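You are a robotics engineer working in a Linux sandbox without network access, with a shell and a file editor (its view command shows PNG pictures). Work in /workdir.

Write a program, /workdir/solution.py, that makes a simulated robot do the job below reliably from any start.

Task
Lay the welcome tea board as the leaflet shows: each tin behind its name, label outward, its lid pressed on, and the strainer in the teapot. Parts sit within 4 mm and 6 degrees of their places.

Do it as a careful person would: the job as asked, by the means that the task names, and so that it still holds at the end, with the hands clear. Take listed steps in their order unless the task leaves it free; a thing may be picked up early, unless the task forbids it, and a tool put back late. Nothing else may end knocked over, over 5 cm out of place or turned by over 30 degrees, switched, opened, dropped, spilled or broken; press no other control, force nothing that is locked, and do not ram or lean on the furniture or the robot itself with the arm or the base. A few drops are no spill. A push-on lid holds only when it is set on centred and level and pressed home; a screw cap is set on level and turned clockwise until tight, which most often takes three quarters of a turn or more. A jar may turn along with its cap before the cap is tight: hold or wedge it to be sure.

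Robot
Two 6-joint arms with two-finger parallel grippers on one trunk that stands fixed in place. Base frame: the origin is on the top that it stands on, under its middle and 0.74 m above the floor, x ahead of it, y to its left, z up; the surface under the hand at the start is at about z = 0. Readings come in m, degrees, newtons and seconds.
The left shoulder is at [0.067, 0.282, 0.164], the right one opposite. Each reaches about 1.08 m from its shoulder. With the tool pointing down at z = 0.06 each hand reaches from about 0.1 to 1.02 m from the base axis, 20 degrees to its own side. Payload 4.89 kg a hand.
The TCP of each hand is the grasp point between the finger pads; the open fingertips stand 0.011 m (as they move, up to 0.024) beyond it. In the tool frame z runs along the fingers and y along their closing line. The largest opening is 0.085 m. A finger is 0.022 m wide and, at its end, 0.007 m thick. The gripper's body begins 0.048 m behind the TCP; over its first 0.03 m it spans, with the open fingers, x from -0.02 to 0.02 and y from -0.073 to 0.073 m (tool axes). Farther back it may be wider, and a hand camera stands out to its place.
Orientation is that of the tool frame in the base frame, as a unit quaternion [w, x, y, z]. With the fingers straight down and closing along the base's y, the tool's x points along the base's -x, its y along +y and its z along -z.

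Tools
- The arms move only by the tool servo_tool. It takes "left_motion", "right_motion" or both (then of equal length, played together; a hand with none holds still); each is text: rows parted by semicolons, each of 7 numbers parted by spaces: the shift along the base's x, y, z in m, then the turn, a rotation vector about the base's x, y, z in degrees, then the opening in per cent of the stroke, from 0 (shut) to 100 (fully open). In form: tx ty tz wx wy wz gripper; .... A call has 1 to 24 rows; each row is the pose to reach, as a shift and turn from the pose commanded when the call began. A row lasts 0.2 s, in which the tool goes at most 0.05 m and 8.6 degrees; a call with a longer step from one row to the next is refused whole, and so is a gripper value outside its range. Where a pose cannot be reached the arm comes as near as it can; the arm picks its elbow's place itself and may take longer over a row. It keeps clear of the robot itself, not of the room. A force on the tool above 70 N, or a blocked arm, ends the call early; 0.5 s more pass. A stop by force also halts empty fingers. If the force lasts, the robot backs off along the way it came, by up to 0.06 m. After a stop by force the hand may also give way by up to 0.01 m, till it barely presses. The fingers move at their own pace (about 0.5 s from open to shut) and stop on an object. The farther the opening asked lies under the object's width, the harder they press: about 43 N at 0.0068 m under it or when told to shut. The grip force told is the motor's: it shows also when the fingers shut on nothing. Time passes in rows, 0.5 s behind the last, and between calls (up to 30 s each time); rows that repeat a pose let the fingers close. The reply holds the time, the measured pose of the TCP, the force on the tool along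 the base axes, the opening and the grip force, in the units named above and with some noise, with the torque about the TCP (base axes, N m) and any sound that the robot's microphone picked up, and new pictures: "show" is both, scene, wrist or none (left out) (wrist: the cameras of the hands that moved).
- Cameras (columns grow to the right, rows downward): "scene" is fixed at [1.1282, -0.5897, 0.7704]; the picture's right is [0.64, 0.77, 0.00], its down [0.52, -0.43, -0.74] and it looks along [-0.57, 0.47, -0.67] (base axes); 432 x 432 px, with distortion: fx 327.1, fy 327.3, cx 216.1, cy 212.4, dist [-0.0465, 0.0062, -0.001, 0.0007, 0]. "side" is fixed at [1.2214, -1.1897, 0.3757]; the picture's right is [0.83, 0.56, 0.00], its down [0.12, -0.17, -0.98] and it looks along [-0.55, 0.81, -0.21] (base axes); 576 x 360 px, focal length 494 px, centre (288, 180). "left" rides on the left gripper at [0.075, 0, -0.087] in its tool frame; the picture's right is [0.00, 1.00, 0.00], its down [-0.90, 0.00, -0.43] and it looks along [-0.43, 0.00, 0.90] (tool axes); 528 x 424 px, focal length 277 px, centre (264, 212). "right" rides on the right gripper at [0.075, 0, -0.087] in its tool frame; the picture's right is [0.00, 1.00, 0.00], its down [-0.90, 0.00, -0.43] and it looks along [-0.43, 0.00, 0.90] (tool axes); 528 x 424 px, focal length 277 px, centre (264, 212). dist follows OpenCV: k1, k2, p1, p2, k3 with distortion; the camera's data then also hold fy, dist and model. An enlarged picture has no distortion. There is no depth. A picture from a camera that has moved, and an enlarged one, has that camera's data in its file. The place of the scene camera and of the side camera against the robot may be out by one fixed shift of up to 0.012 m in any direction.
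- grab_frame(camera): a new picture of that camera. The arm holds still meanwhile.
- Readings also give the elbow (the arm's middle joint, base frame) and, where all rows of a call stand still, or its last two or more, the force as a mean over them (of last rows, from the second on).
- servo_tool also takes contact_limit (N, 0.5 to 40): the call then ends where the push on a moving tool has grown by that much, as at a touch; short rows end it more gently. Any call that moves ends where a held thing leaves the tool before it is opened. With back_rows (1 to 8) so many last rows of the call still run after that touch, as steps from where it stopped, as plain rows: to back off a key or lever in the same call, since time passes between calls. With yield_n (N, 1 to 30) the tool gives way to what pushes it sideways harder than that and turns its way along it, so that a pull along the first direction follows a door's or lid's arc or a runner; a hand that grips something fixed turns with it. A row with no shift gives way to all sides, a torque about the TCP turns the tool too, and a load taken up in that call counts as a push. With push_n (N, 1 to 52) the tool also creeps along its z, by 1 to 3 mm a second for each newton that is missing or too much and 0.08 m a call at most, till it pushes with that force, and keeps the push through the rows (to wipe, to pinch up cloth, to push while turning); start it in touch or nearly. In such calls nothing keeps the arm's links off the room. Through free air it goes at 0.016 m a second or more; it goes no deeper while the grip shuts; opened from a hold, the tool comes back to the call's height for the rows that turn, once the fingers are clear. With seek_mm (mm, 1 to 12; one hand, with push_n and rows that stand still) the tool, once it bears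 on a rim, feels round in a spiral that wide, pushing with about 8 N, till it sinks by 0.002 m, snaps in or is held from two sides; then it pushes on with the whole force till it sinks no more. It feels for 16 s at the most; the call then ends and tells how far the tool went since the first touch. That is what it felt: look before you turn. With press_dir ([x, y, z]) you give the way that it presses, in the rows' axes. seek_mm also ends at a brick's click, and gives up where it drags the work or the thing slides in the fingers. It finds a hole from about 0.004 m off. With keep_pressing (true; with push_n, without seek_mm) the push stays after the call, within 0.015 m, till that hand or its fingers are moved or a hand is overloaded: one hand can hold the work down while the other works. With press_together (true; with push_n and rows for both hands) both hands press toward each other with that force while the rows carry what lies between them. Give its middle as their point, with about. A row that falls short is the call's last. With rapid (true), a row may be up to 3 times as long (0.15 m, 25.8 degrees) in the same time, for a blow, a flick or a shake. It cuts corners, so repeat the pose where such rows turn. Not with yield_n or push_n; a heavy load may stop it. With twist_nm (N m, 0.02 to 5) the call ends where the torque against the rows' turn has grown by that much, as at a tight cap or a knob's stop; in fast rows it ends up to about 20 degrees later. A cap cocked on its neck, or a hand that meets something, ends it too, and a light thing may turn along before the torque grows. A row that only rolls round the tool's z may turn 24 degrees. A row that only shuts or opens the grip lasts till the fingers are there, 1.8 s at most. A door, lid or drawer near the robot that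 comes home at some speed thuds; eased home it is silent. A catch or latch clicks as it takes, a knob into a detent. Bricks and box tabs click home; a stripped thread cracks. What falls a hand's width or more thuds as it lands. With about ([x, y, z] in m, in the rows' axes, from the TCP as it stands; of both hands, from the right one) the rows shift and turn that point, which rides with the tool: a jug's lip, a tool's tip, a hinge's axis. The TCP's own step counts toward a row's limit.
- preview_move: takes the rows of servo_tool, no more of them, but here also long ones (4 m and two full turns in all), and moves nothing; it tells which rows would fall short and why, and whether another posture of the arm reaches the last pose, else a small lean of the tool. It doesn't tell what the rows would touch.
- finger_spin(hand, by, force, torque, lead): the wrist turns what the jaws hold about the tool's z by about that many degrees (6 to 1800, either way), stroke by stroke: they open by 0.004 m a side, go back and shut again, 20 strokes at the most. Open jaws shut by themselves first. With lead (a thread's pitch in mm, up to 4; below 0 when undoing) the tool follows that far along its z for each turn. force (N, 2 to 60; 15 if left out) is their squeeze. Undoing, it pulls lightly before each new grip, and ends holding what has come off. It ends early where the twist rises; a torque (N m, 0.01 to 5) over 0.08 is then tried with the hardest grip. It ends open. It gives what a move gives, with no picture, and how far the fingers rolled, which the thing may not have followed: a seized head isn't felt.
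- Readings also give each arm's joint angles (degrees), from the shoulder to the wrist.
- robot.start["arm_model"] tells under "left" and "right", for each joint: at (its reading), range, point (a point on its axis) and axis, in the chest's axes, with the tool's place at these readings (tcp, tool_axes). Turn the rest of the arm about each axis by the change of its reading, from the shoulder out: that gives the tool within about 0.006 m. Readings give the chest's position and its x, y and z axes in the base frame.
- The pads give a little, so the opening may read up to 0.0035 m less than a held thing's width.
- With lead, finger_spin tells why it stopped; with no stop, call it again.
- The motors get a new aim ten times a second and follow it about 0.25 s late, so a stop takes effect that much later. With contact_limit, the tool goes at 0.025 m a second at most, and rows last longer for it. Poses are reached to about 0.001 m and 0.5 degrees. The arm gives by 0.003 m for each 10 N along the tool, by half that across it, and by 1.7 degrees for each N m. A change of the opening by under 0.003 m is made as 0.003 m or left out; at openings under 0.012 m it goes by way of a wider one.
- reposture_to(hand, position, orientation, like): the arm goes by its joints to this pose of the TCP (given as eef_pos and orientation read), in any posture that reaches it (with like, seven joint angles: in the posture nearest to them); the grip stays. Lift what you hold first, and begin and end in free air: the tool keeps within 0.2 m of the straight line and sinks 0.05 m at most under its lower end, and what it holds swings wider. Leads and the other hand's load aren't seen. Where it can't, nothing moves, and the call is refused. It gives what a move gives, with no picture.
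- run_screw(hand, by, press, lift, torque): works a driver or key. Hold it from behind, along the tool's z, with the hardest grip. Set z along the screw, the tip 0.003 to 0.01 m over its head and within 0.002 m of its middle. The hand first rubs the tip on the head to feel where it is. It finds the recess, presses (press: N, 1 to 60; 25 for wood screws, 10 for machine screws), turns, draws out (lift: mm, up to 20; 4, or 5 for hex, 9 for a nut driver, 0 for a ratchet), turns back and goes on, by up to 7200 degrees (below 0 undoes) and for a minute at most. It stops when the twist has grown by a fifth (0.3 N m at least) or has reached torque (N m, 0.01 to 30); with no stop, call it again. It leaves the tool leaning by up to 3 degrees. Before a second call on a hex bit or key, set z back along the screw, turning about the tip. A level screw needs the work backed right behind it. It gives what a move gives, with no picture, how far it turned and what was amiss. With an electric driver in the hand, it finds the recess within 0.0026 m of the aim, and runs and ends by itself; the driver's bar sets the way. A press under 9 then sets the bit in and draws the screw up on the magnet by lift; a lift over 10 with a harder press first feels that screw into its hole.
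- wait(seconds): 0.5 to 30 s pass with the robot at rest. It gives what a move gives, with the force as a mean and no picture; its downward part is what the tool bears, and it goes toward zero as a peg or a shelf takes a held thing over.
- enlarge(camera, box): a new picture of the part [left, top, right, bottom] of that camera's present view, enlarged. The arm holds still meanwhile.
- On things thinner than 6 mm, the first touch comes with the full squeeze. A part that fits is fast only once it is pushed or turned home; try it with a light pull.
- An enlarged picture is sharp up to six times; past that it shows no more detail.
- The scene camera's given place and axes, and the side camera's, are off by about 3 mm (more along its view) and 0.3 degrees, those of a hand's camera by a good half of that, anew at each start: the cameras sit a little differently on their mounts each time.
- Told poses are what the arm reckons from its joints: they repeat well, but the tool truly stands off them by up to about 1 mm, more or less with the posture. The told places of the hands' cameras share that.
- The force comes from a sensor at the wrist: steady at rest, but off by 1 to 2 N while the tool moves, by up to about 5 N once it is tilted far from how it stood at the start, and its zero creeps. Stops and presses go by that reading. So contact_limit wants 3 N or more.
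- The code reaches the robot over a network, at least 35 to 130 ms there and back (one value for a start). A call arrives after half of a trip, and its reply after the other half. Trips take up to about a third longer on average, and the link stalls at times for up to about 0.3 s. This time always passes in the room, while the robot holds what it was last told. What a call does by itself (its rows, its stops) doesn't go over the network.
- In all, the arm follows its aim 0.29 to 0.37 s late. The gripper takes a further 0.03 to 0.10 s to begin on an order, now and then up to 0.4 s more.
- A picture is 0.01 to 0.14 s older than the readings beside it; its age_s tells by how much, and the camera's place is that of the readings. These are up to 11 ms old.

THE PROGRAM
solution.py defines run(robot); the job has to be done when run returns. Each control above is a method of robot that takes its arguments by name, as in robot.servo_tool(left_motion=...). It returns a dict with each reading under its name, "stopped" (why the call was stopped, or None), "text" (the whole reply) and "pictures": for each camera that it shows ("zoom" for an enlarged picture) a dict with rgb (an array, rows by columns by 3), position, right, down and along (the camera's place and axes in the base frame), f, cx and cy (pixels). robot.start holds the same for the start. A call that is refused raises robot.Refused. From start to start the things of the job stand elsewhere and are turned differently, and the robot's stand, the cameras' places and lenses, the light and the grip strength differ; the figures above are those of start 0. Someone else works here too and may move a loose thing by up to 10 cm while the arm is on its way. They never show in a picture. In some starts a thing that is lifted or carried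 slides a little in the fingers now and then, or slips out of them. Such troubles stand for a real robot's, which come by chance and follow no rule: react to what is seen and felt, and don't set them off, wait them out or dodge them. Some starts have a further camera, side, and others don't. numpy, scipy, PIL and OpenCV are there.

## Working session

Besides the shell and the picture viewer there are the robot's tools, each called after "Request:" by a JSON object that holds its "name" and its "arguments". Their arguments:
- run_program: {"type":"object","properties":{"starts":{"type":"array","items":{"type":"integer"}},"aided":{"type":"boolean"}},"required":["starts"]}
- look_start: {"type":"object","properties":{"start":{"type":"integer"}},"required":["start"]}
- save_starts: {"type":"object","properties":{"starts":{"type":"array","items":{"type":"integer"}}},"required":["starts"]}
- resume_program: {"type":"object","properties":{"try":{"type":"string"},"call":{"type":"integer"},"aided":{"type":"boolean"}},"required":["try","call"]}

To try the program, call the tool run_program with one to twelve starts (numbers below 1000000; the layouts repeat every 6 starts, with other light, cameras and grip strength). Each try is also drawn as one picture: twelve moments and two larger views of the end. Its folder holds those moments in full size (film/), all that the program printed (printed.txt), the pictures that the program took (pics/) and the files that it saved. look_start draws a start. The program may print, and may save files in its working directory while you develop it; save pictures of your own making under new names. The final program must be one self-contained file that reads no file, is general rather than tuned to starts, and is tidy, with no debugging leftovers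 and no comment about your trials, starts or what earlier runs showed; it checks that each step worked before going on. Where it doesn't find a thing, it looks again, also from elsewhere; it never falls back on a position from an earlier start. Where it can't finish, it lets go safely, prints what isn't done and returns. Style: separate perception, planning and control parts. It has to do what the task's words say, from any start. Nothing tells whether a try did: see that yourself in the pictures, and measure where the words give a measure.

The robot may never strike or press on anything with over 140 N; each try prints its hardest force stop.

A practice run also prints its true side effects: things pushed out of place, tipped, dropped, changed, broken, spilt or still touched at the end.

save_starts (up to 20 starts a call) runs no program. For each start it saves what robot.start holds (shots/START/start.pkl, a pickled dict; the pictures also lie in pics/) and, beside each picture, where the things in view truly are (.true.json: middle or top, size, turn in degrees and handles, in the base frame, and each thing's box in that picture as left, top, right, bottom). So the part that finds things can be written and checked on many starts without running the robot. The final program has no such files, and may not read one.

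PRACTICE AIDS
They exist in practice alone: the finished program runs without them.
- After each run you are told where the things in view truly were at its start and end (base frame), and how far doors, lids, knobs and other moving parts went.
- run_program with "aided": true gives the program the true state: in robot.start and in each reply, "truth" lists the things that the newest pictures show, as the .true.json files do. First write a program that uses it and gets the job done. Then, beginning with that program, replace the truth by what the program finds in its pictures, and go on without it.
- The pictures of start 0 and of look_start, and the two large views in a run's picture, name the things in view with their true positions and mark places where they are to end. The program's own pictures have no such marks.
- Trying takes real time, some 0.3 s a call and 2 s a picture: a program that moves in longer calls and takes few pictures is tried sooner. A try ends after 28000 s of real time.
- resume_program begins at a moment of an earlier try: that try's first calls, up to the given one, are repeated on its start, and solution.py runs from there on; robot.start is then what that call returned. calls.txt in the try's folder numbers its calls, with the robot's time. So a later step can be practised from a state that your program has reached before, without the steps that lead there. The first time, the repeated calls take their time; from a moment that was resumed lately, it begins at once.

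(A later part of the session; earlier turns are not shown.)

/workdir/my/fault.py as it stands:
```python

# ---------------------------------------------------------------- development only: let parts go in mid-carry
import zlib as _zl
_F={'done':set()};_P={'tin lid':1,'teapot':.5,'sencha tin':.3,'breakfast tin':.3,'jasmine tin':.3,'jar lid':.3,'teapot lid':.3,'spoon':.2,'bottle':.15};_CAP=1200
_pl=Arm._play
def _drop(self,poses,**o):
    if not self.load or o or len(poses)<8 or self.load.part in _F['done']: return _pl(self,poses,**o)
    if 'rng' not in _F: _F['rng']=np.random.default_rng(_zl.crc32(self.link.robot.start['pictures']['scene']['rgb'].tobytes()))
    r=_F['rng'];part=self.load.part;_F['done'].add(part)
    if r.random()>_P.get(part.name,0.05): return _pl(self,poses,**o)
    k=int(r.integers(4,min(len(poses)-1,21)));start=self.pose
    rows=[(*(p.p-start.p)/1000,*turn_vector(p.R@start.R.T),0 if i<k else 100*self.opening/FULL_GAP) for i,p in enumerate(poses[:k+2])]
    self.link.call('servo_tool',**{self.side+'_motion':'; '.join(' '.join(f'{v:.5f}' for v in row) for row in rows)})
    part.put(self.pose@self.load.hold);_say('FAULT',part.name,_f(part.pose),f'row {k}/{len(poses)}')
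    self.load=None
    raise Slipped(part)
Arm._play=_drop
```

Request:
{"name": "run_program", "arguments": {"starts": [63,64,65,66,67,68,69,70,71,72,73,74]}}

```text
start 63: the program ran to its end; ended at 768 s after 470 calls; force stops 0; side effects: none; picture: runs/031_start63/film.png
truly, at the start (base frame, m): bamboo tea board middle [0.491, -0.087, 0.027], turned 93.0 degrees; small water bottle middle [0.382, -0.53, 0.076], turned 92.0 degrees; small water bottle middle [0.376, -0.374, 0.076], turned 92.0 degrees; sencha tea tin middle [0.411, 0.353, 0.041], turned 92.0 degrees; breakfast tea tin middle [0.416, 0.197, 0.041], turned 92.0 degrees; jasmine tea tin middle [0.414, 0.275, 0.041], turned 92.0 degrees; teapot middle [0.516, -0.449, 0.047], turned 92.0 degrees; tea strainer middle [0.411, -0.451, 0.032], turned 92.0 degrees; teapot lid middle [0.608, -0.517, 0.022], turned 92.0 degrees; tea cup middle [0.498, 0.198, 0.032], turned 92.0 degrees; tea cup middle [0.496, 0.279, 0.032], turned 92.0 degrees; sugar jar middle [0.493, 0.358, 0.029], turned 92.0 degrees; sugar jar lid middle [0.573, 0.318, 0.022], turned 92.0 degrees; sugar spoon middle [0.602, -0.441, 0.064], turned 92.0 degrees; sugar spoon middle [0.599, -0.377, 0.064], turned 92.0 degrees; tin lid middle [0.647, 0.208, 0.013], turned -178.0 degrees
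truly, at the end (base frame, m): bamboo tea board middle [0.491, -0.087, 0.027], turned 93.0 degrees; small water bottle middle [0.418, -0.246, 0.08], turned 93.0 degrees; small water bottle middle [0.415, -0.165, 0.08], turned 92.0 degrees; sencha tea tin middle [0.41, -0.071, 0.045], turned 93.0 degrees; breakfast tea tin middle [0.407, -0.001, 0.045], turned 93.0 degrees; jasmine tea tin middle [0.403, 0.07, 0.045], turned 93.0 degrees; teapot middle [0.556, -0.195, 0.051], turned 94.0 degrees; tea strainer middle [0.556, -0.192, 0.076], turned 92.0 degrees; teapot lid middle [0.556, -0.192, 0.11], turned 92.0 degrees; tea cup middle [0.567, -0.058, 0.036], turned 92.0 degrees; tea cup middle [0.564, 0.009, 0.036], turned 93.0 degrees; sugar jar middle [0.561, 0.076, 0.033], turned 92.0 degrees; sugar jar lid middle [0.561, 0.077, 0.065], turned 92.0 degrees; sugar spoon middle [0.497, -0.032, 0.08], turned 92.0 degrees; sugar spoon middle [0.497, 0.039, 0.08], turned 93.0 degrees; tin lid middle [0.41, -0.071, 0.077], turned -179.0 degrees
trouble: the cup slipped out of the fingers
the tea board is laid

start 64: the program ran to its end; ended at 794 s after 463 calls; force stops 0; side effects: none; picture: runs/031_start64/film.png
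truly, at the start (base frame, m): bamboo tea board middle [0.495, -0.074, 0.027], turned 84.0 degrees; small water bottle middle [0.406, -0.498, 0.076], turned 90.0 degrees; small water bottle middle [0.406, -0.342, 0.076], turned 90.0 degrees; sencha tea tin middle [0.374, 0.365, 0.041], turned 100.0 degrees; breakfast tea tin middle [0.4, 0.211, 0.041], turned 100.0 degrees; jasmine tea tin middle [0.387, 0.288, 0.041], turned 100.0 degrees; teapot middle [0.543, -0.423, 0.047], turned 90.0 degrees; tea strainer middle [0.438, -0.42, 0.032], turned 90.0 degrees; teapot lid middle [0.633, -0.495, 0.022], turned 90.0 degrees; tea cup middle [0.481, 0.224, 0.032], turned 100.0 degrees; tea cup middle [0.468, 0.303, 0.032], turned 100.0 degrees; sugar jar middle [0.454, 0.381, 0.029], turned 100.0 degrees; sugar jar lid middle [0.54, 0.352, 0.022], turned 100.0 degrees; sugar spoon middle [0.629, -0.418, 0.064], turned 90.0 degrees; sugar spoon middle [0.63, -0.354, 0.064], turned 90.0 degrees; tin lid middle [0.627, 0.253, 0.013], turned -170.0 degrees
truly, at the end (base frame, m): bamboo tea board middle [0.495, -0.074, 0.027], turned 84.0 degrees; small water bottle middle [0.4, -0.22, 0.08], turned 90.0 degrees; small water bottle middle [0.408, -0.14, 0.08], turned 90.0 degrees; sencha tea tin middle [0.418, -0.046, 0.045], turned 84.0 degrees; breakfast tea tin middle [0.425, 0.024, 0.045], turned 84.0 degrees; jasmine tea tin middle [0.432, 0.094, 0.045], turned 84.0 degrees; teapot middle [0.544, -0.191, 0.051], turned 84.0 degrees; tea strainer middle [0.544, -0.189, 0.076], turned 93.0 degrees; teapot lid middle [0.545, -0.188, 0.11], turned 90.0 degrees; tea cup middle [0.574, -0.057, 0.036], turned 99.0 degrees; tea cup middle [0.581, 0.009, 0.036], turned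 100.0 degrees; sugar jar middle [0.588, 0.077, 0.033], turned 106.0 degrees; sugar jar lid middle [0.588, 0.077, 0.065], turned 100.0 degrees; sugar spoon middle [0.509, -0.02, 0.08], turned 84.0 degrees; sugar spoon middle [0.52, 0.05, 0.08], turned 84.0 degrees; tin lid middle [0.418, -0.046, 0.077], turned -171.0 degrees
trouble: the jasmine tin slipped out of the fingers
the tea board is laid

start 65: the program ran to its end; ended at 821 s after 478 calls; force stops 0; side effects: none; picture: runs/031_start65/film.png
truly, at the start (base frame, m): bamboo tea board middle [0.486, -0.08, 0.027], turned 92.0 degrees; small water bottle middle [0.407, -0.506, 0.076], turned 86.0 degrees; small water bottle middle [0.417, -0.351, 0.076], turned 86.0 degrees; sencha tea tin middle [0.406, 0.367, 0.041], turned 90.0 degrees; breakfast tea tin middle [0.406, 0.211, 0.041], turned 90.0 degrees; jasmine tea tin middle [0.406, 0.289, 0.041], turned 90.0 degrees; teapot middle [0.549, -0.44, 0.047], turned 86.0 degrees; tea strainer middle [0.444, -0.431, 0.032], turned 86.0 degrees; teapot lid middle [0.634, -0.517, 0.022], turned 86.0 degrees; tea cup middle [0.488, 0.21, 0.032], turned 90.0 degrees; tea cup middle [0.488, 0.291, 0.032], turned 90.0 degrees; sugar jar middle [0.488, 0.37, 0.029], turned 90.0 degrees; sugar jar lid middle [0.567, 0.327, 0.022], turned 90.0 degrees; sugar spoon middle [0.635, -0.44, 0.064], turned 86.0 degrees; sugar spoon middle [0.64, -0.376, 0.064], turned 86.0 degrees; tin lid middle [0.637, 0.215, 0.013], turned -180.0 degrees
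truly, at the end (base frame, m): bamboo tea board middle [0.486, -0.08, 0.027], turned 92.0 degrees; small water bottle middle [0.412, -0.238, 0.08], turned 72.0 degrees; small water bottle middle [0.409, -0.158, 0.08], turned 87.0 degrees; sencha tea tin middle [0.405, -0.063, 0.045], turned 92.0 degrees; breakfast tea tin middle [0.403, 0.007, 0.045], turned 92.0 degrees; jasmine tea tin middle [0.401, 0.077, 0.045], turned 92.0 degrees; teapot middle [0.551, -0.19, 0.051], turned 92.0 degrees; tea strainer middle [0.55, -0.188, 0.076], turned 85.0 degrees; teapot lid middle [0.55, -0.188, 0.11], turned 86.0 degrees; tea cup middle [0.563, -0.052, 0.036], turned 86.0 degrees; tea cup middle [0.561, 0.015, 0.036], turned 91.0 degrees; sugar jar middle [0.558, 0.083, 0.033], turned 75.0 degrees; sugar jar lid middle [0.559, 0.083, 0.065], turned 85.0 degrees; sugar spoon middle [0.493, -0.024, 0.08], turned 92.0 degrees; sugar spoon middle [0.49, 0.045, 0.08], turned 92.0 degrees; tin lid middle [0.405, -0.063, 0.077], turned 178.0 degrees
trouble: the bottle slipped out of the fingers
trouble: the tin lid is not where it was
the tea board is laid

start 66: the program ran to its end; ended at 743 s after 437 calls; force stops 0; side effects: none; picture: runs/031_start66/film.png
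truly, at the start (base frame, m): bamboo tea board middle [0.494, -0.08, 0.027], turned 85.0 degrees; small water bottle middle [0.373, -0.503, 0.076], turned 84.0 degrees; small water bottle middle [0.39, -0.348, 0.076], turned 84.0 degrees; sencha tea tin middle [0.376, 0.391, 0.041], turned 89.0 degrees; breakfast tea tin middle [0.374, 0.235, 0.041], turned 89.0 degrees; jasmine tea tin middle [0.375, 0.313, 0.041], turned 89.0 degrees; teapot middle [0.517, -0.442, 0.047], turned 84.0 degrees; tea strainer middle [0.413, -0.429, 0.032], turned 84.0 degrees; teapot lid middle [0.599, -0.523, 0.022], turned 84.0 degrees; tea cup middle [0.456, 0.233, 0.032], turned 89.0 degrees; tea cup middle [0.457, 0.314, 0.032], turned 89.0 degrees; sugar jar middle [0.459, 0.393, 0.029], turned 89.0 degrees; sugar jar lid middle [0.537, 0.348, 0.022], turned 89.0 degrees; sugar spoon middle [0.604, -0.446, 0.064], turned 84.0 degrees; sugar spoon middle [0.611, -0.382, 0.064], turned 84.0 degrees; tin lid middle [0.605, 0.235, 0.013], turned 179.0 degrees
truly, at the end (base frame, m): bamboo tea board middle [0.494, -0.08, 0.027], turned 85.0 degrees; small water bottle middle [0.401, -0.228, 0.08], turned 68.0 degrees; small water bottle middle [0.409, -0.148, 0.08], turned 84.0 degrees; sencha tea tin middle [0.416, -0.053, 0.045], turned 85.0 degrees; breakfast tea tin middle [0.422, 0.016, 0.045], turned 85.0 degrees; jasmine tea tin middle [0.428, 0.085, 0.045], turned 85.0 degrees; teapot middle [0.544, -0.197, 0.051], turned 85.0 degrees; tea strainer middle [0.544, -0.194, 0.076], turned 84.0 degrees; teapot lid middle [0.545, -0.193, 0.11], turned 84.0 degrees; tea cup middle [0.573, -0.062, 0.036], turned 89.0 degrees; tea cup middle [0.578, 0.005, 0.036], turned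 89.0 degrees; sugar jar middle [0.585, 0.072, 0.033], turned 74.0 degrees; sugar jar lid middle [0.586, 0.072, 0.065], turned 89.0 degrees; sugar spoon middle [0.507, -0.025, 0.08], turned 85.0 degrees; sugar spoon middle [0.513, 0.045, 0.08], turned 85.0 degrees; tin lid middle [0.416, -0.053, 0.077], turned 179.0 degrees
the tea board is laid

start 67: the program ran to its end; ended at 777 s after 436 calls; force stops 0; side effects: none; picture: runs/031_start67/film.png
truly, at the start (base frame, m): bamboo tea board middle [0.424, -0.077, 0.027], turned 91.0 degrees; small water bottle middle [0.369, -0.512, 0.076], turned 82.0 degrees; small water bottle middle [0.391, -0.358, 0.076], turned 82.0 degrees; sencha tea tin middle [0.395, 0.389, 0.041], turned 83.0 degrees; breakfast tea tin middle [0.376, 0.234, 0.041], turned 83.0 degrees; jasmine tea tin middle [0.385, 0.312, 0.041], turned 83.0 degrees; teapot middle [0.515, -0.457, 0.047], turned 82.0 degrees; tea strainer middle [0.412, -0.44, 0.032], turned 82.0 degrees; teapot lid middle [0.594, -0.54, 0.022], turned 82.0 degrees; tea cup middle [0.457, 0.223, 0.032], turned 83.0 degrees; tea cup middle [0.467, 0.304, 0.032], turned 83.0 degrees; sugar jar middle [0.476, 0.382, 0.029], turned 83.0 degrees; sugar jar lid middle [0.55, 0.33, 0.022], turned 83.0 degrees; sugar spoon middle [0.602, -0.464, 0.064], turned 82.0 degrees; sugar spoon middle [0.611, -0.4, 0.064], turned 82.0 degrees; tin lid middle [0.606, 0.211, 0.013], turned 173.0 degrees
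truly, at the end (base frame, m): bamboo tea board middle [0.424, -0.077, 0.027], turned 91.0 degrees; small water bottle middle [0.347, -0.233, 0.08], turned 82.0 degrees; small water bottle middle [0.346, -0.154, 0.08], turned 82.0 degrees; sencha tea tin middle [0.345, -0.058, 0.045], turned 91.0 degrees; breakfast tea tin middle [0.344, 0.011, 0.045], turned 91.0 degrees; jasmine tea tin middle [0.343, 0.082, 0.045], turned 91.0 degrees; teapot middle [0.486, -0.188, 0.051], turned 91.0 degrees; tea strainer middle [0.486, -0.187, 0.076], turned 83.0 degrees; teapot lid middle [0.486, -0.187, 0.11], turned 82.0 degrees; tea cup middle [0.501, -0.051, 0.036], turned 82.0 degrees; tea cup middle [0.501, 0.016, 0.036], turned 83.0 degrees; sugar jar middle [0.5, 0.084, 0.033], turned 83.0 degrees; sugar jar lid middle [0.5, 0.084, 0.065], turned 83.0 degrees; sugar spoon middle [0.433, -0.022, 0.08], turned 90.0 degrees; sugar spoon middle [0.435, 0.049, 0.08], turned 91.0 degrees; tin lid middle [0.345, -0.058, 0.077], turned 174.0 degrees
the tea board is laid

start 68: the program ran to its end; ended at 779 s after 450 calls; force stops 0; side effects: none; picture: runs/031_start68/film.png
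truly, at the start (base frame, m): bamboo tea board middle [0.466, -0.071, 0.027], turned 94.0 degrees; small water bottle middle [0.404, -0.53, 0.076], turned 93.0 degrees; small water bottle middle [0.396, -0.374, 0.076], turned 93.0 degrees; sencha tea tin middle [0.409, 0.379, 0.041], turned 85.0 degrees; breakfast tea tin middle [0.396, 0.223, 0.041], turned 85.0 degrees; jasmine tea tin middle [0.402, 0.301, 0.041], turned 85.0 degrees; teapot middle [0.537, -0.447, 0.047], turned 93.0 degrees; tea strainer middle [0.432, -0.45, 0.032], turned 93.0 degrees; teapot lid middle [0.631, -0.514, 0.022], turned 93.0 degrees; tea cup middle [0.477, 0.216, 0.032], turned 85.0 degrees; tea cup middle [0.484, 0.296, 0.032], turned 85.0 degrees; sugar jar middle [0.491, 0.375, 0.029], turned 85.0 degrees; sugar jar lid middle [0.566, 0.326, 0.022], turned 85.0 degrees; sugar spoon middle [0.624, -0.437, 0.064], turned 93.0 degrees; sugar spoon middle [0.62, -0.373, 0.064], turned 93.0 degrees; tin lid middle [0.626, 0.208, 0.013], turned 175.0 degrees
truly, at the end (base frame, m): bamboo tea board middle [0.466, -0.071, 0.027], turned 94.0 degrees; small water bottle middle [0.398, -0.231, 0.08], turned 93.0 degrees; small water bottle middle [0.391, -0.153, 0.08], turned 92.0 degrees; sencha tea tin middle [0.385, -0.058, 0.045], turned 94.0 degrees; breakfast tea tin middle [0.379, 0.012, 0.045], turned 95.0 degrees; jasmine tea tin middle [0.374, 0.082, 0.045], turned 94.0 degrees; teapot middle [0.534, -0.179, 0.051], turned 93.0 degrees; tea strainer middle [0.533, -0.177, 0.076], turned 93.0 degrees; teapot lid middle [0.533, -0.177, 0.11], turned 93.0 degrees; tea cup middle [0.542, -0.04, 0.036], turned 84.0 degrees; tea cup middle [0.537, 0.026, 0.036], turned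 85.0 degrees; sugar jar middle [0.532, 0.094, 0.033], turned 86.0 degrees; sugar jar lid middle [0.532, 0.094, 0.065], turned 87.0 degrees; sugar spoon middle [0.474, -0.015, 0.08], turned 94.0 degrees; sugar spoon middle [0.466, 0.053, 0.08], turned 94.0 degrees; tin lid middle [0.385, -0.058, 0.077], turned 176.0 degrees
trouble: the jar lid is not where it was
the tea board is laid

start 69: the program ran to its end; ended at 735 s after 440 calls; force stops 0; side effects: none; picture: runs/031_start69/film.png
truly, at the start (base frame, m): bamboo tea board middle [0.491, -0.087, 0.027], turned 93.0 degrees; small water bottle middle [0.382, -0.53, 0.076], turned 92.0 degrees; small water bottle middle [0.376, -0.374, 0.076], turned 92.0 degrees; sencha tea tin middle [0.411, 0.353, 0.041], turned 92.0 degrees; breakfast tea tin middle [0.416, 0.197, 0.041], turned 92.0 degrees; jasmine tea tin middle [0.414, 0.275, 0.041], turned 92.0 degrees; teapot middle [0.516, -0.449, 0.047], turned 92.0 degrees; tea strainer middle [0.411, -0.451, 0.032], turned 92.0 degrees; teapot lid middle [0.608, -0.517, 0.022], turned 92.0 degrees; tea cup middle [0.498, 0.198, 0.032], turned 92.0 degrees; tea cup middle [0.496, 0.279, 0.032], turned 92.0 degrees; sugar jar middle [0.493, 0.358, 0.029], turned 92.0 degrees; sugar jar lid middle [0.573, 0.318, 0.022], turned 92.0 degrees; sugar spoon middle [0.602, -0.441, 0.064], turned 92.0 degrees; sugar spoon middle [0.599, -0.377, 0.064], turned 92.0 degrees; tin lid middle [0.647, 0.208, 0.013], turned -178.0 degrees
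truly, at the end (base frame, m): bamboo tea board middle [0.491, -0.087, 0.027], turned 93.0 degrees; small water bottle middle [0.418, -0.245, 0.08], turned 93.0 degrees; small water bottle middle [0.414, -0.166, 0.08], turned 92.0 degrees; sencha tea tin middle [0.41, -0.07, 0.045], turned 93.0 degrees; breakfast tea tin middle [0.407, -0.001, 0.045], turned 93.0 degrees; jasmine tea tin middle [0.404, 0.068, 0.045], turned 93.0 degrees; teapot middle [0.555, -0.196, 0.051], turned 93.0 degrees; tea strainer middle [0.555, -0.193, 0.076], turned 92.0 degrees; teapot lid middle [0.554, -0.192, 0.11], turned 92.0 degrees; tea cup middle [0.567, -0.058, 0.036], turned 92.0 degrees; tea cup middle [0.563, 0.009, 0.036], turned 92.0 degrees; sugar jar middle [0.56, 0.076, 0.033], turned 92.0 degrees; sugar jar lid middle [0.561, 0.076, 0.065], turned 92.0 degrees; sugar spoon middle [0.498, -0.031, 0.08], turned 93.0 degrees; sugar spoon middle [0.493, 0.039, 0.08], turned 92.0 degrees; tin lid middle [0.41, -0.07, 0.077], turned -178.0 degrees
the tea board is laid

start 70: the program ran to its end; ended at 774 s after 454 calls; force stops 0; side effects: none; picture: runs/031_start70/film.png
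truly, at the start (base frame, m): bamboo tea board middle [0.495, -0.074, 0.027], turned 84.0 degrees; small water bottle middle [0.406, -0.498, 0.076], turned 90.0 degrees; small water bottle middle [0.406, -0.342, 0.076], turned 90.0 degrees; sencha tea tin middle [0.374, 0.365, 0.041], turned 100.0 degrees; breakfast tea tin middle [0.4, 0.211, 0.041], turned 100.0 degrees; jasmine tea tin middle [0.387, 0.288, 0.041], turned 100.0 degrees; teapot middle [0.543, -0.423, 0.047], turned 90.0 degrees; tea strainer middle [0.438, -0.42, 0.032], turned 90.0 degrees; teapot lid middle [0.633, -0.495, 0.022], turned 90.0 degrees; tea cup middle [0.481, 0.224, 0.032], turned 100.0 degrees; tea cup middle [0.468, 0.303, 0.032], turned 100.0 degrees; sugar jar middle [0.454, 0.381, 0.029], turned 100.0 degrees; sugar jar lid middle [0.54, 0.352, 0.022], turned 100.0 degrees; sugar spoon middle [0.629, -0.418, 0.064], turned 90.0 degrees; sugar spoon middle [0.63, -0.354, 0.064], turned 90.0 degrees; tin lid middle [0.627, 0.253, 0.013], turned -170.0 degrees
truly, at the end (base frame, m): bamboo tea board middle [0.495, -0.074, 0.027], turned 84.0 degrees; small water bottle middle [0.401, -0.219, 0.08], turned 90.0 degrees; small water bottle middle [0.408, -0.14, 0.08], turned 90.0 degrees; sencha tea tin middle [0.417, -0.045, 0.045], turned 84.0 degrees; breakfast tea tin middle [0.425, 0.024, 0.045], turned 84.0 degrees; jasmine tea tin middle [0.432, 0.093, 0.045], turned 84.0 degrees; teapot middle [0.543, -0.192, 0.051], turned 85.0 degrees; tea strainer middle [0.543, -0.19, 0.076], turned 90.0 degrees; teapot lid middle [0.543, -0.189, 0.11], turned 90.0 degrees; tea cup middle [0.575, -0.056, 0.036], turned 94.0 degrees; tea cup middle [0.581, 0.01, 0.036], turned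 100.0 degrees; sugar jar middle [0.589, 0.077, 0.033], turned 99.0 degrees; sugar jar lid middle [0.59, 0.078, 0.065], turned 99.0 degrees; sugar spoon middle [0.51, -0.019, 0.08], turned 84.0 degrees; sugar spoon middle [0.517, 0.05, 0.08], turned 84.0 degrees; tin lid middle [0.417, -0.045, 0.077], turned -171.0 degrees
trouble: the cup is not where it was
the tea board is laid

start 71: the program ran to its end; ended at 793 s after 452 calls; force stops 0; side effects: none; picture: runs/031_start71/film.png
truly, at the start (base frame, m): bamboo tea board middle [0.486, -0.08, 0.027], turned 92.0 degrees; small water bottle middle [0.407, -0.506, 0.076], turned 86.0 degrees; small water bottle middle [0.417, -0.351, 0.076], turned 86.0 degrees; sencha tea tin middle [0.406, 0.367, 0.041], turned 90.0 degrees; breakfast tea tin middle [0.406, 0.211, 0.041], turned 90.0 degrees; jasmine tea tin middle [0.406, 0.289, 0.041], turned 90.0 degrees; teapot middle [0.549, -0.44, 0.047], turned 86.0 degrees; tea strainer middle [0.444, -0.431, 0.032], turned 86.0 degrees; teapot lid middle [0.634, -0.517, 0.022], turned 86.0 degrees; tea cup middle [0.488, 0.21, 0.032], turned 90.0 degrees; tea cup middle [0.488, 0.291, 0.032], turned 90.0 degrees; sugar jar middle [0.488, 0.37, 0.029], turned 90.0 degrees; sugar jar lid middle [0.567, 0.327, 0.022], turned 90.0 degrees; sugar spoon middle [0.635, -0.44, 0.064], turned 86.0 degrees; sugar spoon middle [0.64, -0.376, 0.064], turned 86.0 degrees; tin lid middle [0.637, 0.215, 0.013], turned -180.0 degrees
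truly, at the end (base frame, m): bamboo tea board middle [0.486, -0.08, 0.027], turned 92.0 degrees; small water bottle middle [0.412, -0.238, 0.08], turned 71.0 degrees; small water bottle middle [0.409, -0.158, 0.08], turned 86.0 degrees; sencha tea tin middle [0.405, -0.063, 0.045], turned 92.0 degrees; breakfast tea tin middle [0.402, 0.007, 0.045], turned 92.0 degrees; jasmine tea tin middle [0.4, 0.077, 0.045], turned 92.0 degrees; teapot middle [0.55, -0.19, 0.051], turned 92.0 degrees; tea strainer middle [0.549, -0.187, 0.076], turned 85.0 degrees; teapot lid middle [0.549, -0.188, 0.11], turned 86.0 degrees; tea cup middle [0.564, -0.052, 0.036], turned 89.0 degrees; tea cup middle [0.561, 0.015, 0.036], turned 91.0 degrees; sugar jar middle [0.558, 0.083, 0.033], turned 75.0 degrees; sugar jar lid middle [0.558, 0.083, 0.065], turned 90.0 degrees; sugar spoon middle [0.494, -0.024, 0.08], turned 92.0 degrees; sugar spoon middle [0.49, 0.045, 0.08], turned 92.0 degrees; tin lid middle [0.405, -0.063, 0.077], turned 177.0 degrees
the tea board is laid

start 72: the program ran to its end; ended at 785 s after 465 calls; force stops 0; side effects: none; picture: runs/031_start72/film.png
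truly, at the start (base frame, m): bamboo tea board middle [0.494, -0.08, 0.027], turned 85.0 degrees; small water bottle middle [0.373, -0.503, 0.076], turned 84.0 degrees; small water bottle middle [0.389, -0.348, 0.076], turned 84.0 degrees; sencha tea tin middle [0.377, 0.391, 0.041], turned 89.0 degrees; breakfast tea tin middle [0.374, 0.235, 0.041], turned 89.0 degrees; jasmine tea tin middle [0.375, 0.313, 0.041], turned 89.0 degrees; teapot middle [0.517, -0.442, 0.047], turned 84.0 degrees; tea strainer middle [0.413, -0.429, 0.032], turned 84.0 degrees; teapot lid middle [0.599, -0.523, 0.022], turned 84.0 degrees; tea cup middle [0.456, 0.233, 0.032], turned 89.0 degrees; tea cup middle [0.457, 0.314, 0.032], turned 89.0 degrees; sugar jar middle [0.459, 0.393, 0.029], turned 89.0 degrees; sugar jar lid middle [0.537, 0.348, 0.022], turned 89.0 degrees; sugar spoon middle [0.604, -0.446, 0.064], turned 84.0 degrees; sugar spoon middle [0.611, -0.382, 0.064], turned 84.0 degrees; tin lid middle [0.605, 0.235, 0.013], turned 179.0 degrees
truly, at the end (base frame, m): bamboo tea board middle [0.494, -0.08, 0.027], turned 85.0 degrees; small water bottle middle [0.401, -0.228, 0.08], turned 84.0 degrees; small water bottle middle [0.409, -0.148, 0.08], turned 84.0 degrees; sencha tea tin middle [0.415, -0.053, 0.045], turned 85.0 degrees; breakfast tea tin middle [0.422, 0.017, 0.045], turned 85.0 degrees; jasmine tea tin middle [0.428, 0.086, 0.045], turned 85.0 degrees; teapot middle [0.544, -0.197, 0.051], turned 84.0 degrees; tea strainer middle [0.544, -0.195, 0.076], turned 85.0 degrees; teapot lid middle [0.545, -0.194, 0.11], turned 84.0 degrees; tea cup middle [0.572, -0.061, 0.036], turned 89.0 degrees; tea cup middle [0.578, 0.005, 0.036], turned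 89.0 degrees; sugar jar middle [0.585, 0.072, 0.033], turned 74.0 degrees; sugar jar lid middle [0.584, 0.073, 0.065], turned 89.0 degrees; sugar spoon middle [0.511, -0.026, 0.08], turned 85.0 degrees; sugar spoon middle [0.517, 0.043, 0.08], turned 85.0 degrees; tin lid middle [0.415, -0.053, 0.077], turned 179.0 degrees
the tea board is laid

start 73: the program ran to its end; ended at 751 s after 435 calls; force stops 0; side effects: none; picture: runs/031_start73/film.png
truly, at the start (base frame, m): bamboo tea board middle [0.424, -0.077, 0.027], turned 91.0 degrees; small water bottle middle [0.369, -0.512, 0.076], turned 82.0 degrees; small water bottle middle [0.391, -0.358, 0.076], turned 82.0 degrees; sencha tea tin middle [0.395, 0.389, 0.041], turned 83.0 degrees; breakfast tea tin middle [0.376, 0.234, 0.041], turned 83.0 degrees; jasmine tea tin middle [0.385, 0.312, 0.041], turned 83.0 degrees; teapot middle [0.515, -0.457, 0.047], turned 82.0 degrees; tea strainer middle [0.412, -0.44, 0.032], turned 82.0 degrees; teapot lid middle [0.594, -0.54, 0.022], turned 82.0 degrees; tea cup middle [0.457, 0.223, 0.032], turned 83.0 degrees; tea cup middle [0.467, 0.304, 0.032], turned 83.0 degrees; sugar jar middle [0.476, 0.382, 0.029], turned 83.0 degrees; sugar jar lid middle [0.55, 0.33, 0.022], turned 83.0 degrees; sugar spoon middle [0.602, -0.464, 0.064], turned 82.0 degrees; sugar spoon middle [0.611, -0.4, 0.064], turned 82.0 degrees; tin lid middle [0.606, 0.211, 0.013], turned 173.0 degrees
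truly, at the end (base frame, m): bamboo tea board middle [0.424, -0.077, 0.027], turned 91.0 degrees; small water bottle middle [0.347, -0.232, 0.08], turned 82.0 degrees; small water bottle middle [0.346, -0.152, 0.08], turned 82.0 degrees; sencha tea tin middle [0.344, -0.058, 0.045], turned 91.0 degrees; breakfast tea tin middle [0.344, 0.011, 0.045], turned 91.0 degrees; jasmine tea tin middle [0.343, 0.081, 0.045], turned 91.0 degrees; teapot middle [0.486, -0.189, 0.051], turned 91.0 degrees; tea strainer middle [0.486, -0.187, 0.076], turned 67.0 degrees; teapot lid middle [0.486, -0.187, 0.11], turned 82.0 degrees; tea cup middle [0.502, -0.051, 0.036], turned 83.0 degrees; tea cup middle [0.501, 0.016, 0.036], turned 84.0 degrees; sugar jar middle [0.5, 0.084, 0.033], turned 83.0 degrees; sugar jar lid middle [0.501, 0.083, 0.065], turned 84.0 degrees; sugar spoon middle [0.433, -0.023, 0.08], turned 90.0 degrees; sugar spoon middle [0.431, 0.047, 0.08], turned 91.0 degrees; tin lid middle [0.344, -0.058, 0.077], turned 174.0 degrees
the tea board is laid

start 74: the program ran to its end; ended at 958 s after 506 calls; force stops 0; side effects: none; picture: runs/031_start74/film.png
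truly, at the start (base frame, m): bamboo tea board middle [0.466, -0.071, 0.027], turned 94.0 degrees; small water bottle middle [0.404, -0.53, 0.076], turned 93.0 degrees; small water bottle middle [0.396, -0.374, 0.076], turned 93.0 degrees; sencha tea tin middle [0.409, 0.379, 0.041], turned 85.0 degrees; breakfast tea tin middle [0.396, 0.223, 0.041], turned 85.0 degrees; jasmine tea tin middle [0.402, 0.301, 0.041], turned 85.0 degrees; teapot middle [0.537, -0.447, 0.047], turned 93.0 degrees; tea strainer middle [0.432, -0.45, 0.032], turned 93.0 degrees; teapot lid middle [0.631, -0.514, 0.022], turned 93.0 degrees; tea cup middle [0.478, 0.216, 0.032], turned 85.0 degrees; tea cup middle [0.484, 0.296, 0.032], turned 85.0 degrees; sugar jar middle [0.491, 0.375, 0.029], turned 85.0 degrees; sugar jar lid middle [0.566, 0.326, 0.022], turned 85.0 degrees; sugar spoon middle [0.623, -0.437, 0.064], turned 93.0 degrees; sugar spoon middle [0.62, -0.373, 0.064], turned 93.0 degrees; tin lid middle [0.626, 0.208, 0.013], turned 175.0 degrees
truly, at the end (base frame, m): bamboo tea board middle [0.466, -0.071, 0.027], turned 94.0 degrees; small water bottle middle [0.398, -0.232, 0.08], turned 93.0 degrees; small water bottle middle [0.392, -0.152, 0.08], turned 93.0 degrees; sencha tea tin middle [0.385, -0.057, 0.045], turned 94.0 degrees; breakfast tea tin middle [0.379, 0.012, 0.045], turned 94.0 degrees; jasmine tea tin middle [0.375, 0.082, 0.045], turned 94.0 degrees; teapot middle [0.534, -0.18, 0.051], turned 93.0 degrees; tea strainer middle [0.534, -0.176, 0.076], turned 94.0 degrees; teapot lid middle [0.534, -0.177, 0.11], turned 93.0 degrees; tea cup middle [0.541, -0.04, 0.036], turned 85.0 degrees; tea cup middle [0.536, 0.026, 0.036], turned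 86.0 degrees; sugar jar middle [0.532, 0.093, 0.033], turned 86.0 degrees; sugar jar lid middle [0.532, 0.094, 0.065], turned 86.0 degrees; sugar spoon middle [0.47, -0.016, 0.08], turned 94.0 degrees; sugar spoon middle [0.465, 0.054, 0.08], turned 94.0 degrees; tin lid middle [0.385, -0.057, 0.078], turned 175.0 degrees
trouble: the sencha tin is not where it was
trouble: the breakfast tin is not where it was
trouble: the jasmine tin is not where it was
trouble: the tin lid is not where it was
the tea board is laid
```

```bash
cd /workdir/my; cat build.sh; cat log.sh; ./log.sh 031_start74 | head -150
```

```text
#!/bin/bash
cd /workdir; case "$1" in final) cat my/src/[a-g]_*.py;; fault) cat my/src/[a-g]_*.py my/dbg.py my/fault.py;; *) cat my/src/[a-g]_*.py my/dbg.py;; esac > solution.py
python3 -c "import ast;ast.parse(open('/workdir/solution.py').read())" && wc -l solution.py
#!/bin/bash
# summary of notable events
for d in "$@"; do for f in /workdir/runs/$d*/dbg.txt; do echo "== $(basename $(dirname $f)) snaps $(grep -c 'heard: snap' $f) aims $(grep -c take_aim $f)"; grep -E "RAISE|TIGHT|  \* |Error|END|search|examine|read_label|lose|FREE|FAULT|short (-[3-9]|[2-9]|[1-9][0-9])" $f | grep -v "heard: snap$" | cut -c1-170; done; done
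== 031_start74 snaps 3 aims 17
78 lose sencha tin
78 RAISE the sencha tin is not where it was
81 search sencha tin
85 examine sencha tin
119 lose breakfast tin
119 RAISE the breakfast tin is not where it was
121 search breakfast tin
125 examine breakfast tin
154 lose jasmine tin
154 RAISE the jasmine tin is not where it was
156 search jasmine tin
160 examine jasmine tin
208 release tin lid short 3.1
221 lose tin lid
221 RAISE the tin lid is not where it was
224 search tin lid
228 examine tin lid
251 release tin lid short 3.5
278 release tin lid short 2.6
463 release spoon short 2.7
506 END cpu 160
```

```bash
cd /workdir; ls; ls my; wc -l my/src/*
```

```text
my
pics
runs
shots
solution.py
start0
a.txt
b.txt
board3.pkl
build.sh
dbg.py
e1.py
e2.py
e3.py
e4.py
e5.py
e6.py
e7.py
ed.py
ev.sh
explib.py
fault.py
fault2.py
fault_tilted.py
geo.py
kin.py
leaf.py
lib.py
log.sh
m_board.py
m_parts.py
meas.py
mock.py
mock_new.txt
mock_new2.txt
mock_new3.txt
p5.py
p6.py
parts_ml.pkl
parts_mr.pkl
sc.png
sheet.py
show.py
si.png
side7.py
src
src_v0
src_v1
src_v2
src_v3
src_v4
src_v5
src_v6
src_v7
src_v8
st.py
t1.py
t10.py
t11.py
t12.py
t13.py
t14.py
t15.py
t16.py
t17.py
t18.py
t19.py
t2.py
t20.py
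t21.py
t22.py
t23.py
t24.py
t25.py
t26.py
t27.py
t28.py
t29.py
t3.py
t4.py
t5.py
t6.py
t7.py
t8.py
t9.py
t_plan.py
top.py
tr.py
x1.py
x2.py
x3.py
z.png
z1.png
z_ml.png
z_mr.png
za.png
zb.png
zc.png
   166 my/src/a_geometry.py
   466 my/src/b_catalogue.py
   596 my/src/c_perception.py
   404 my/src/d_planning.py
   193 my/src/e_control.py
   133 my/src/f_looking.py
   289 my/src/g_job.py
  2247 total
```

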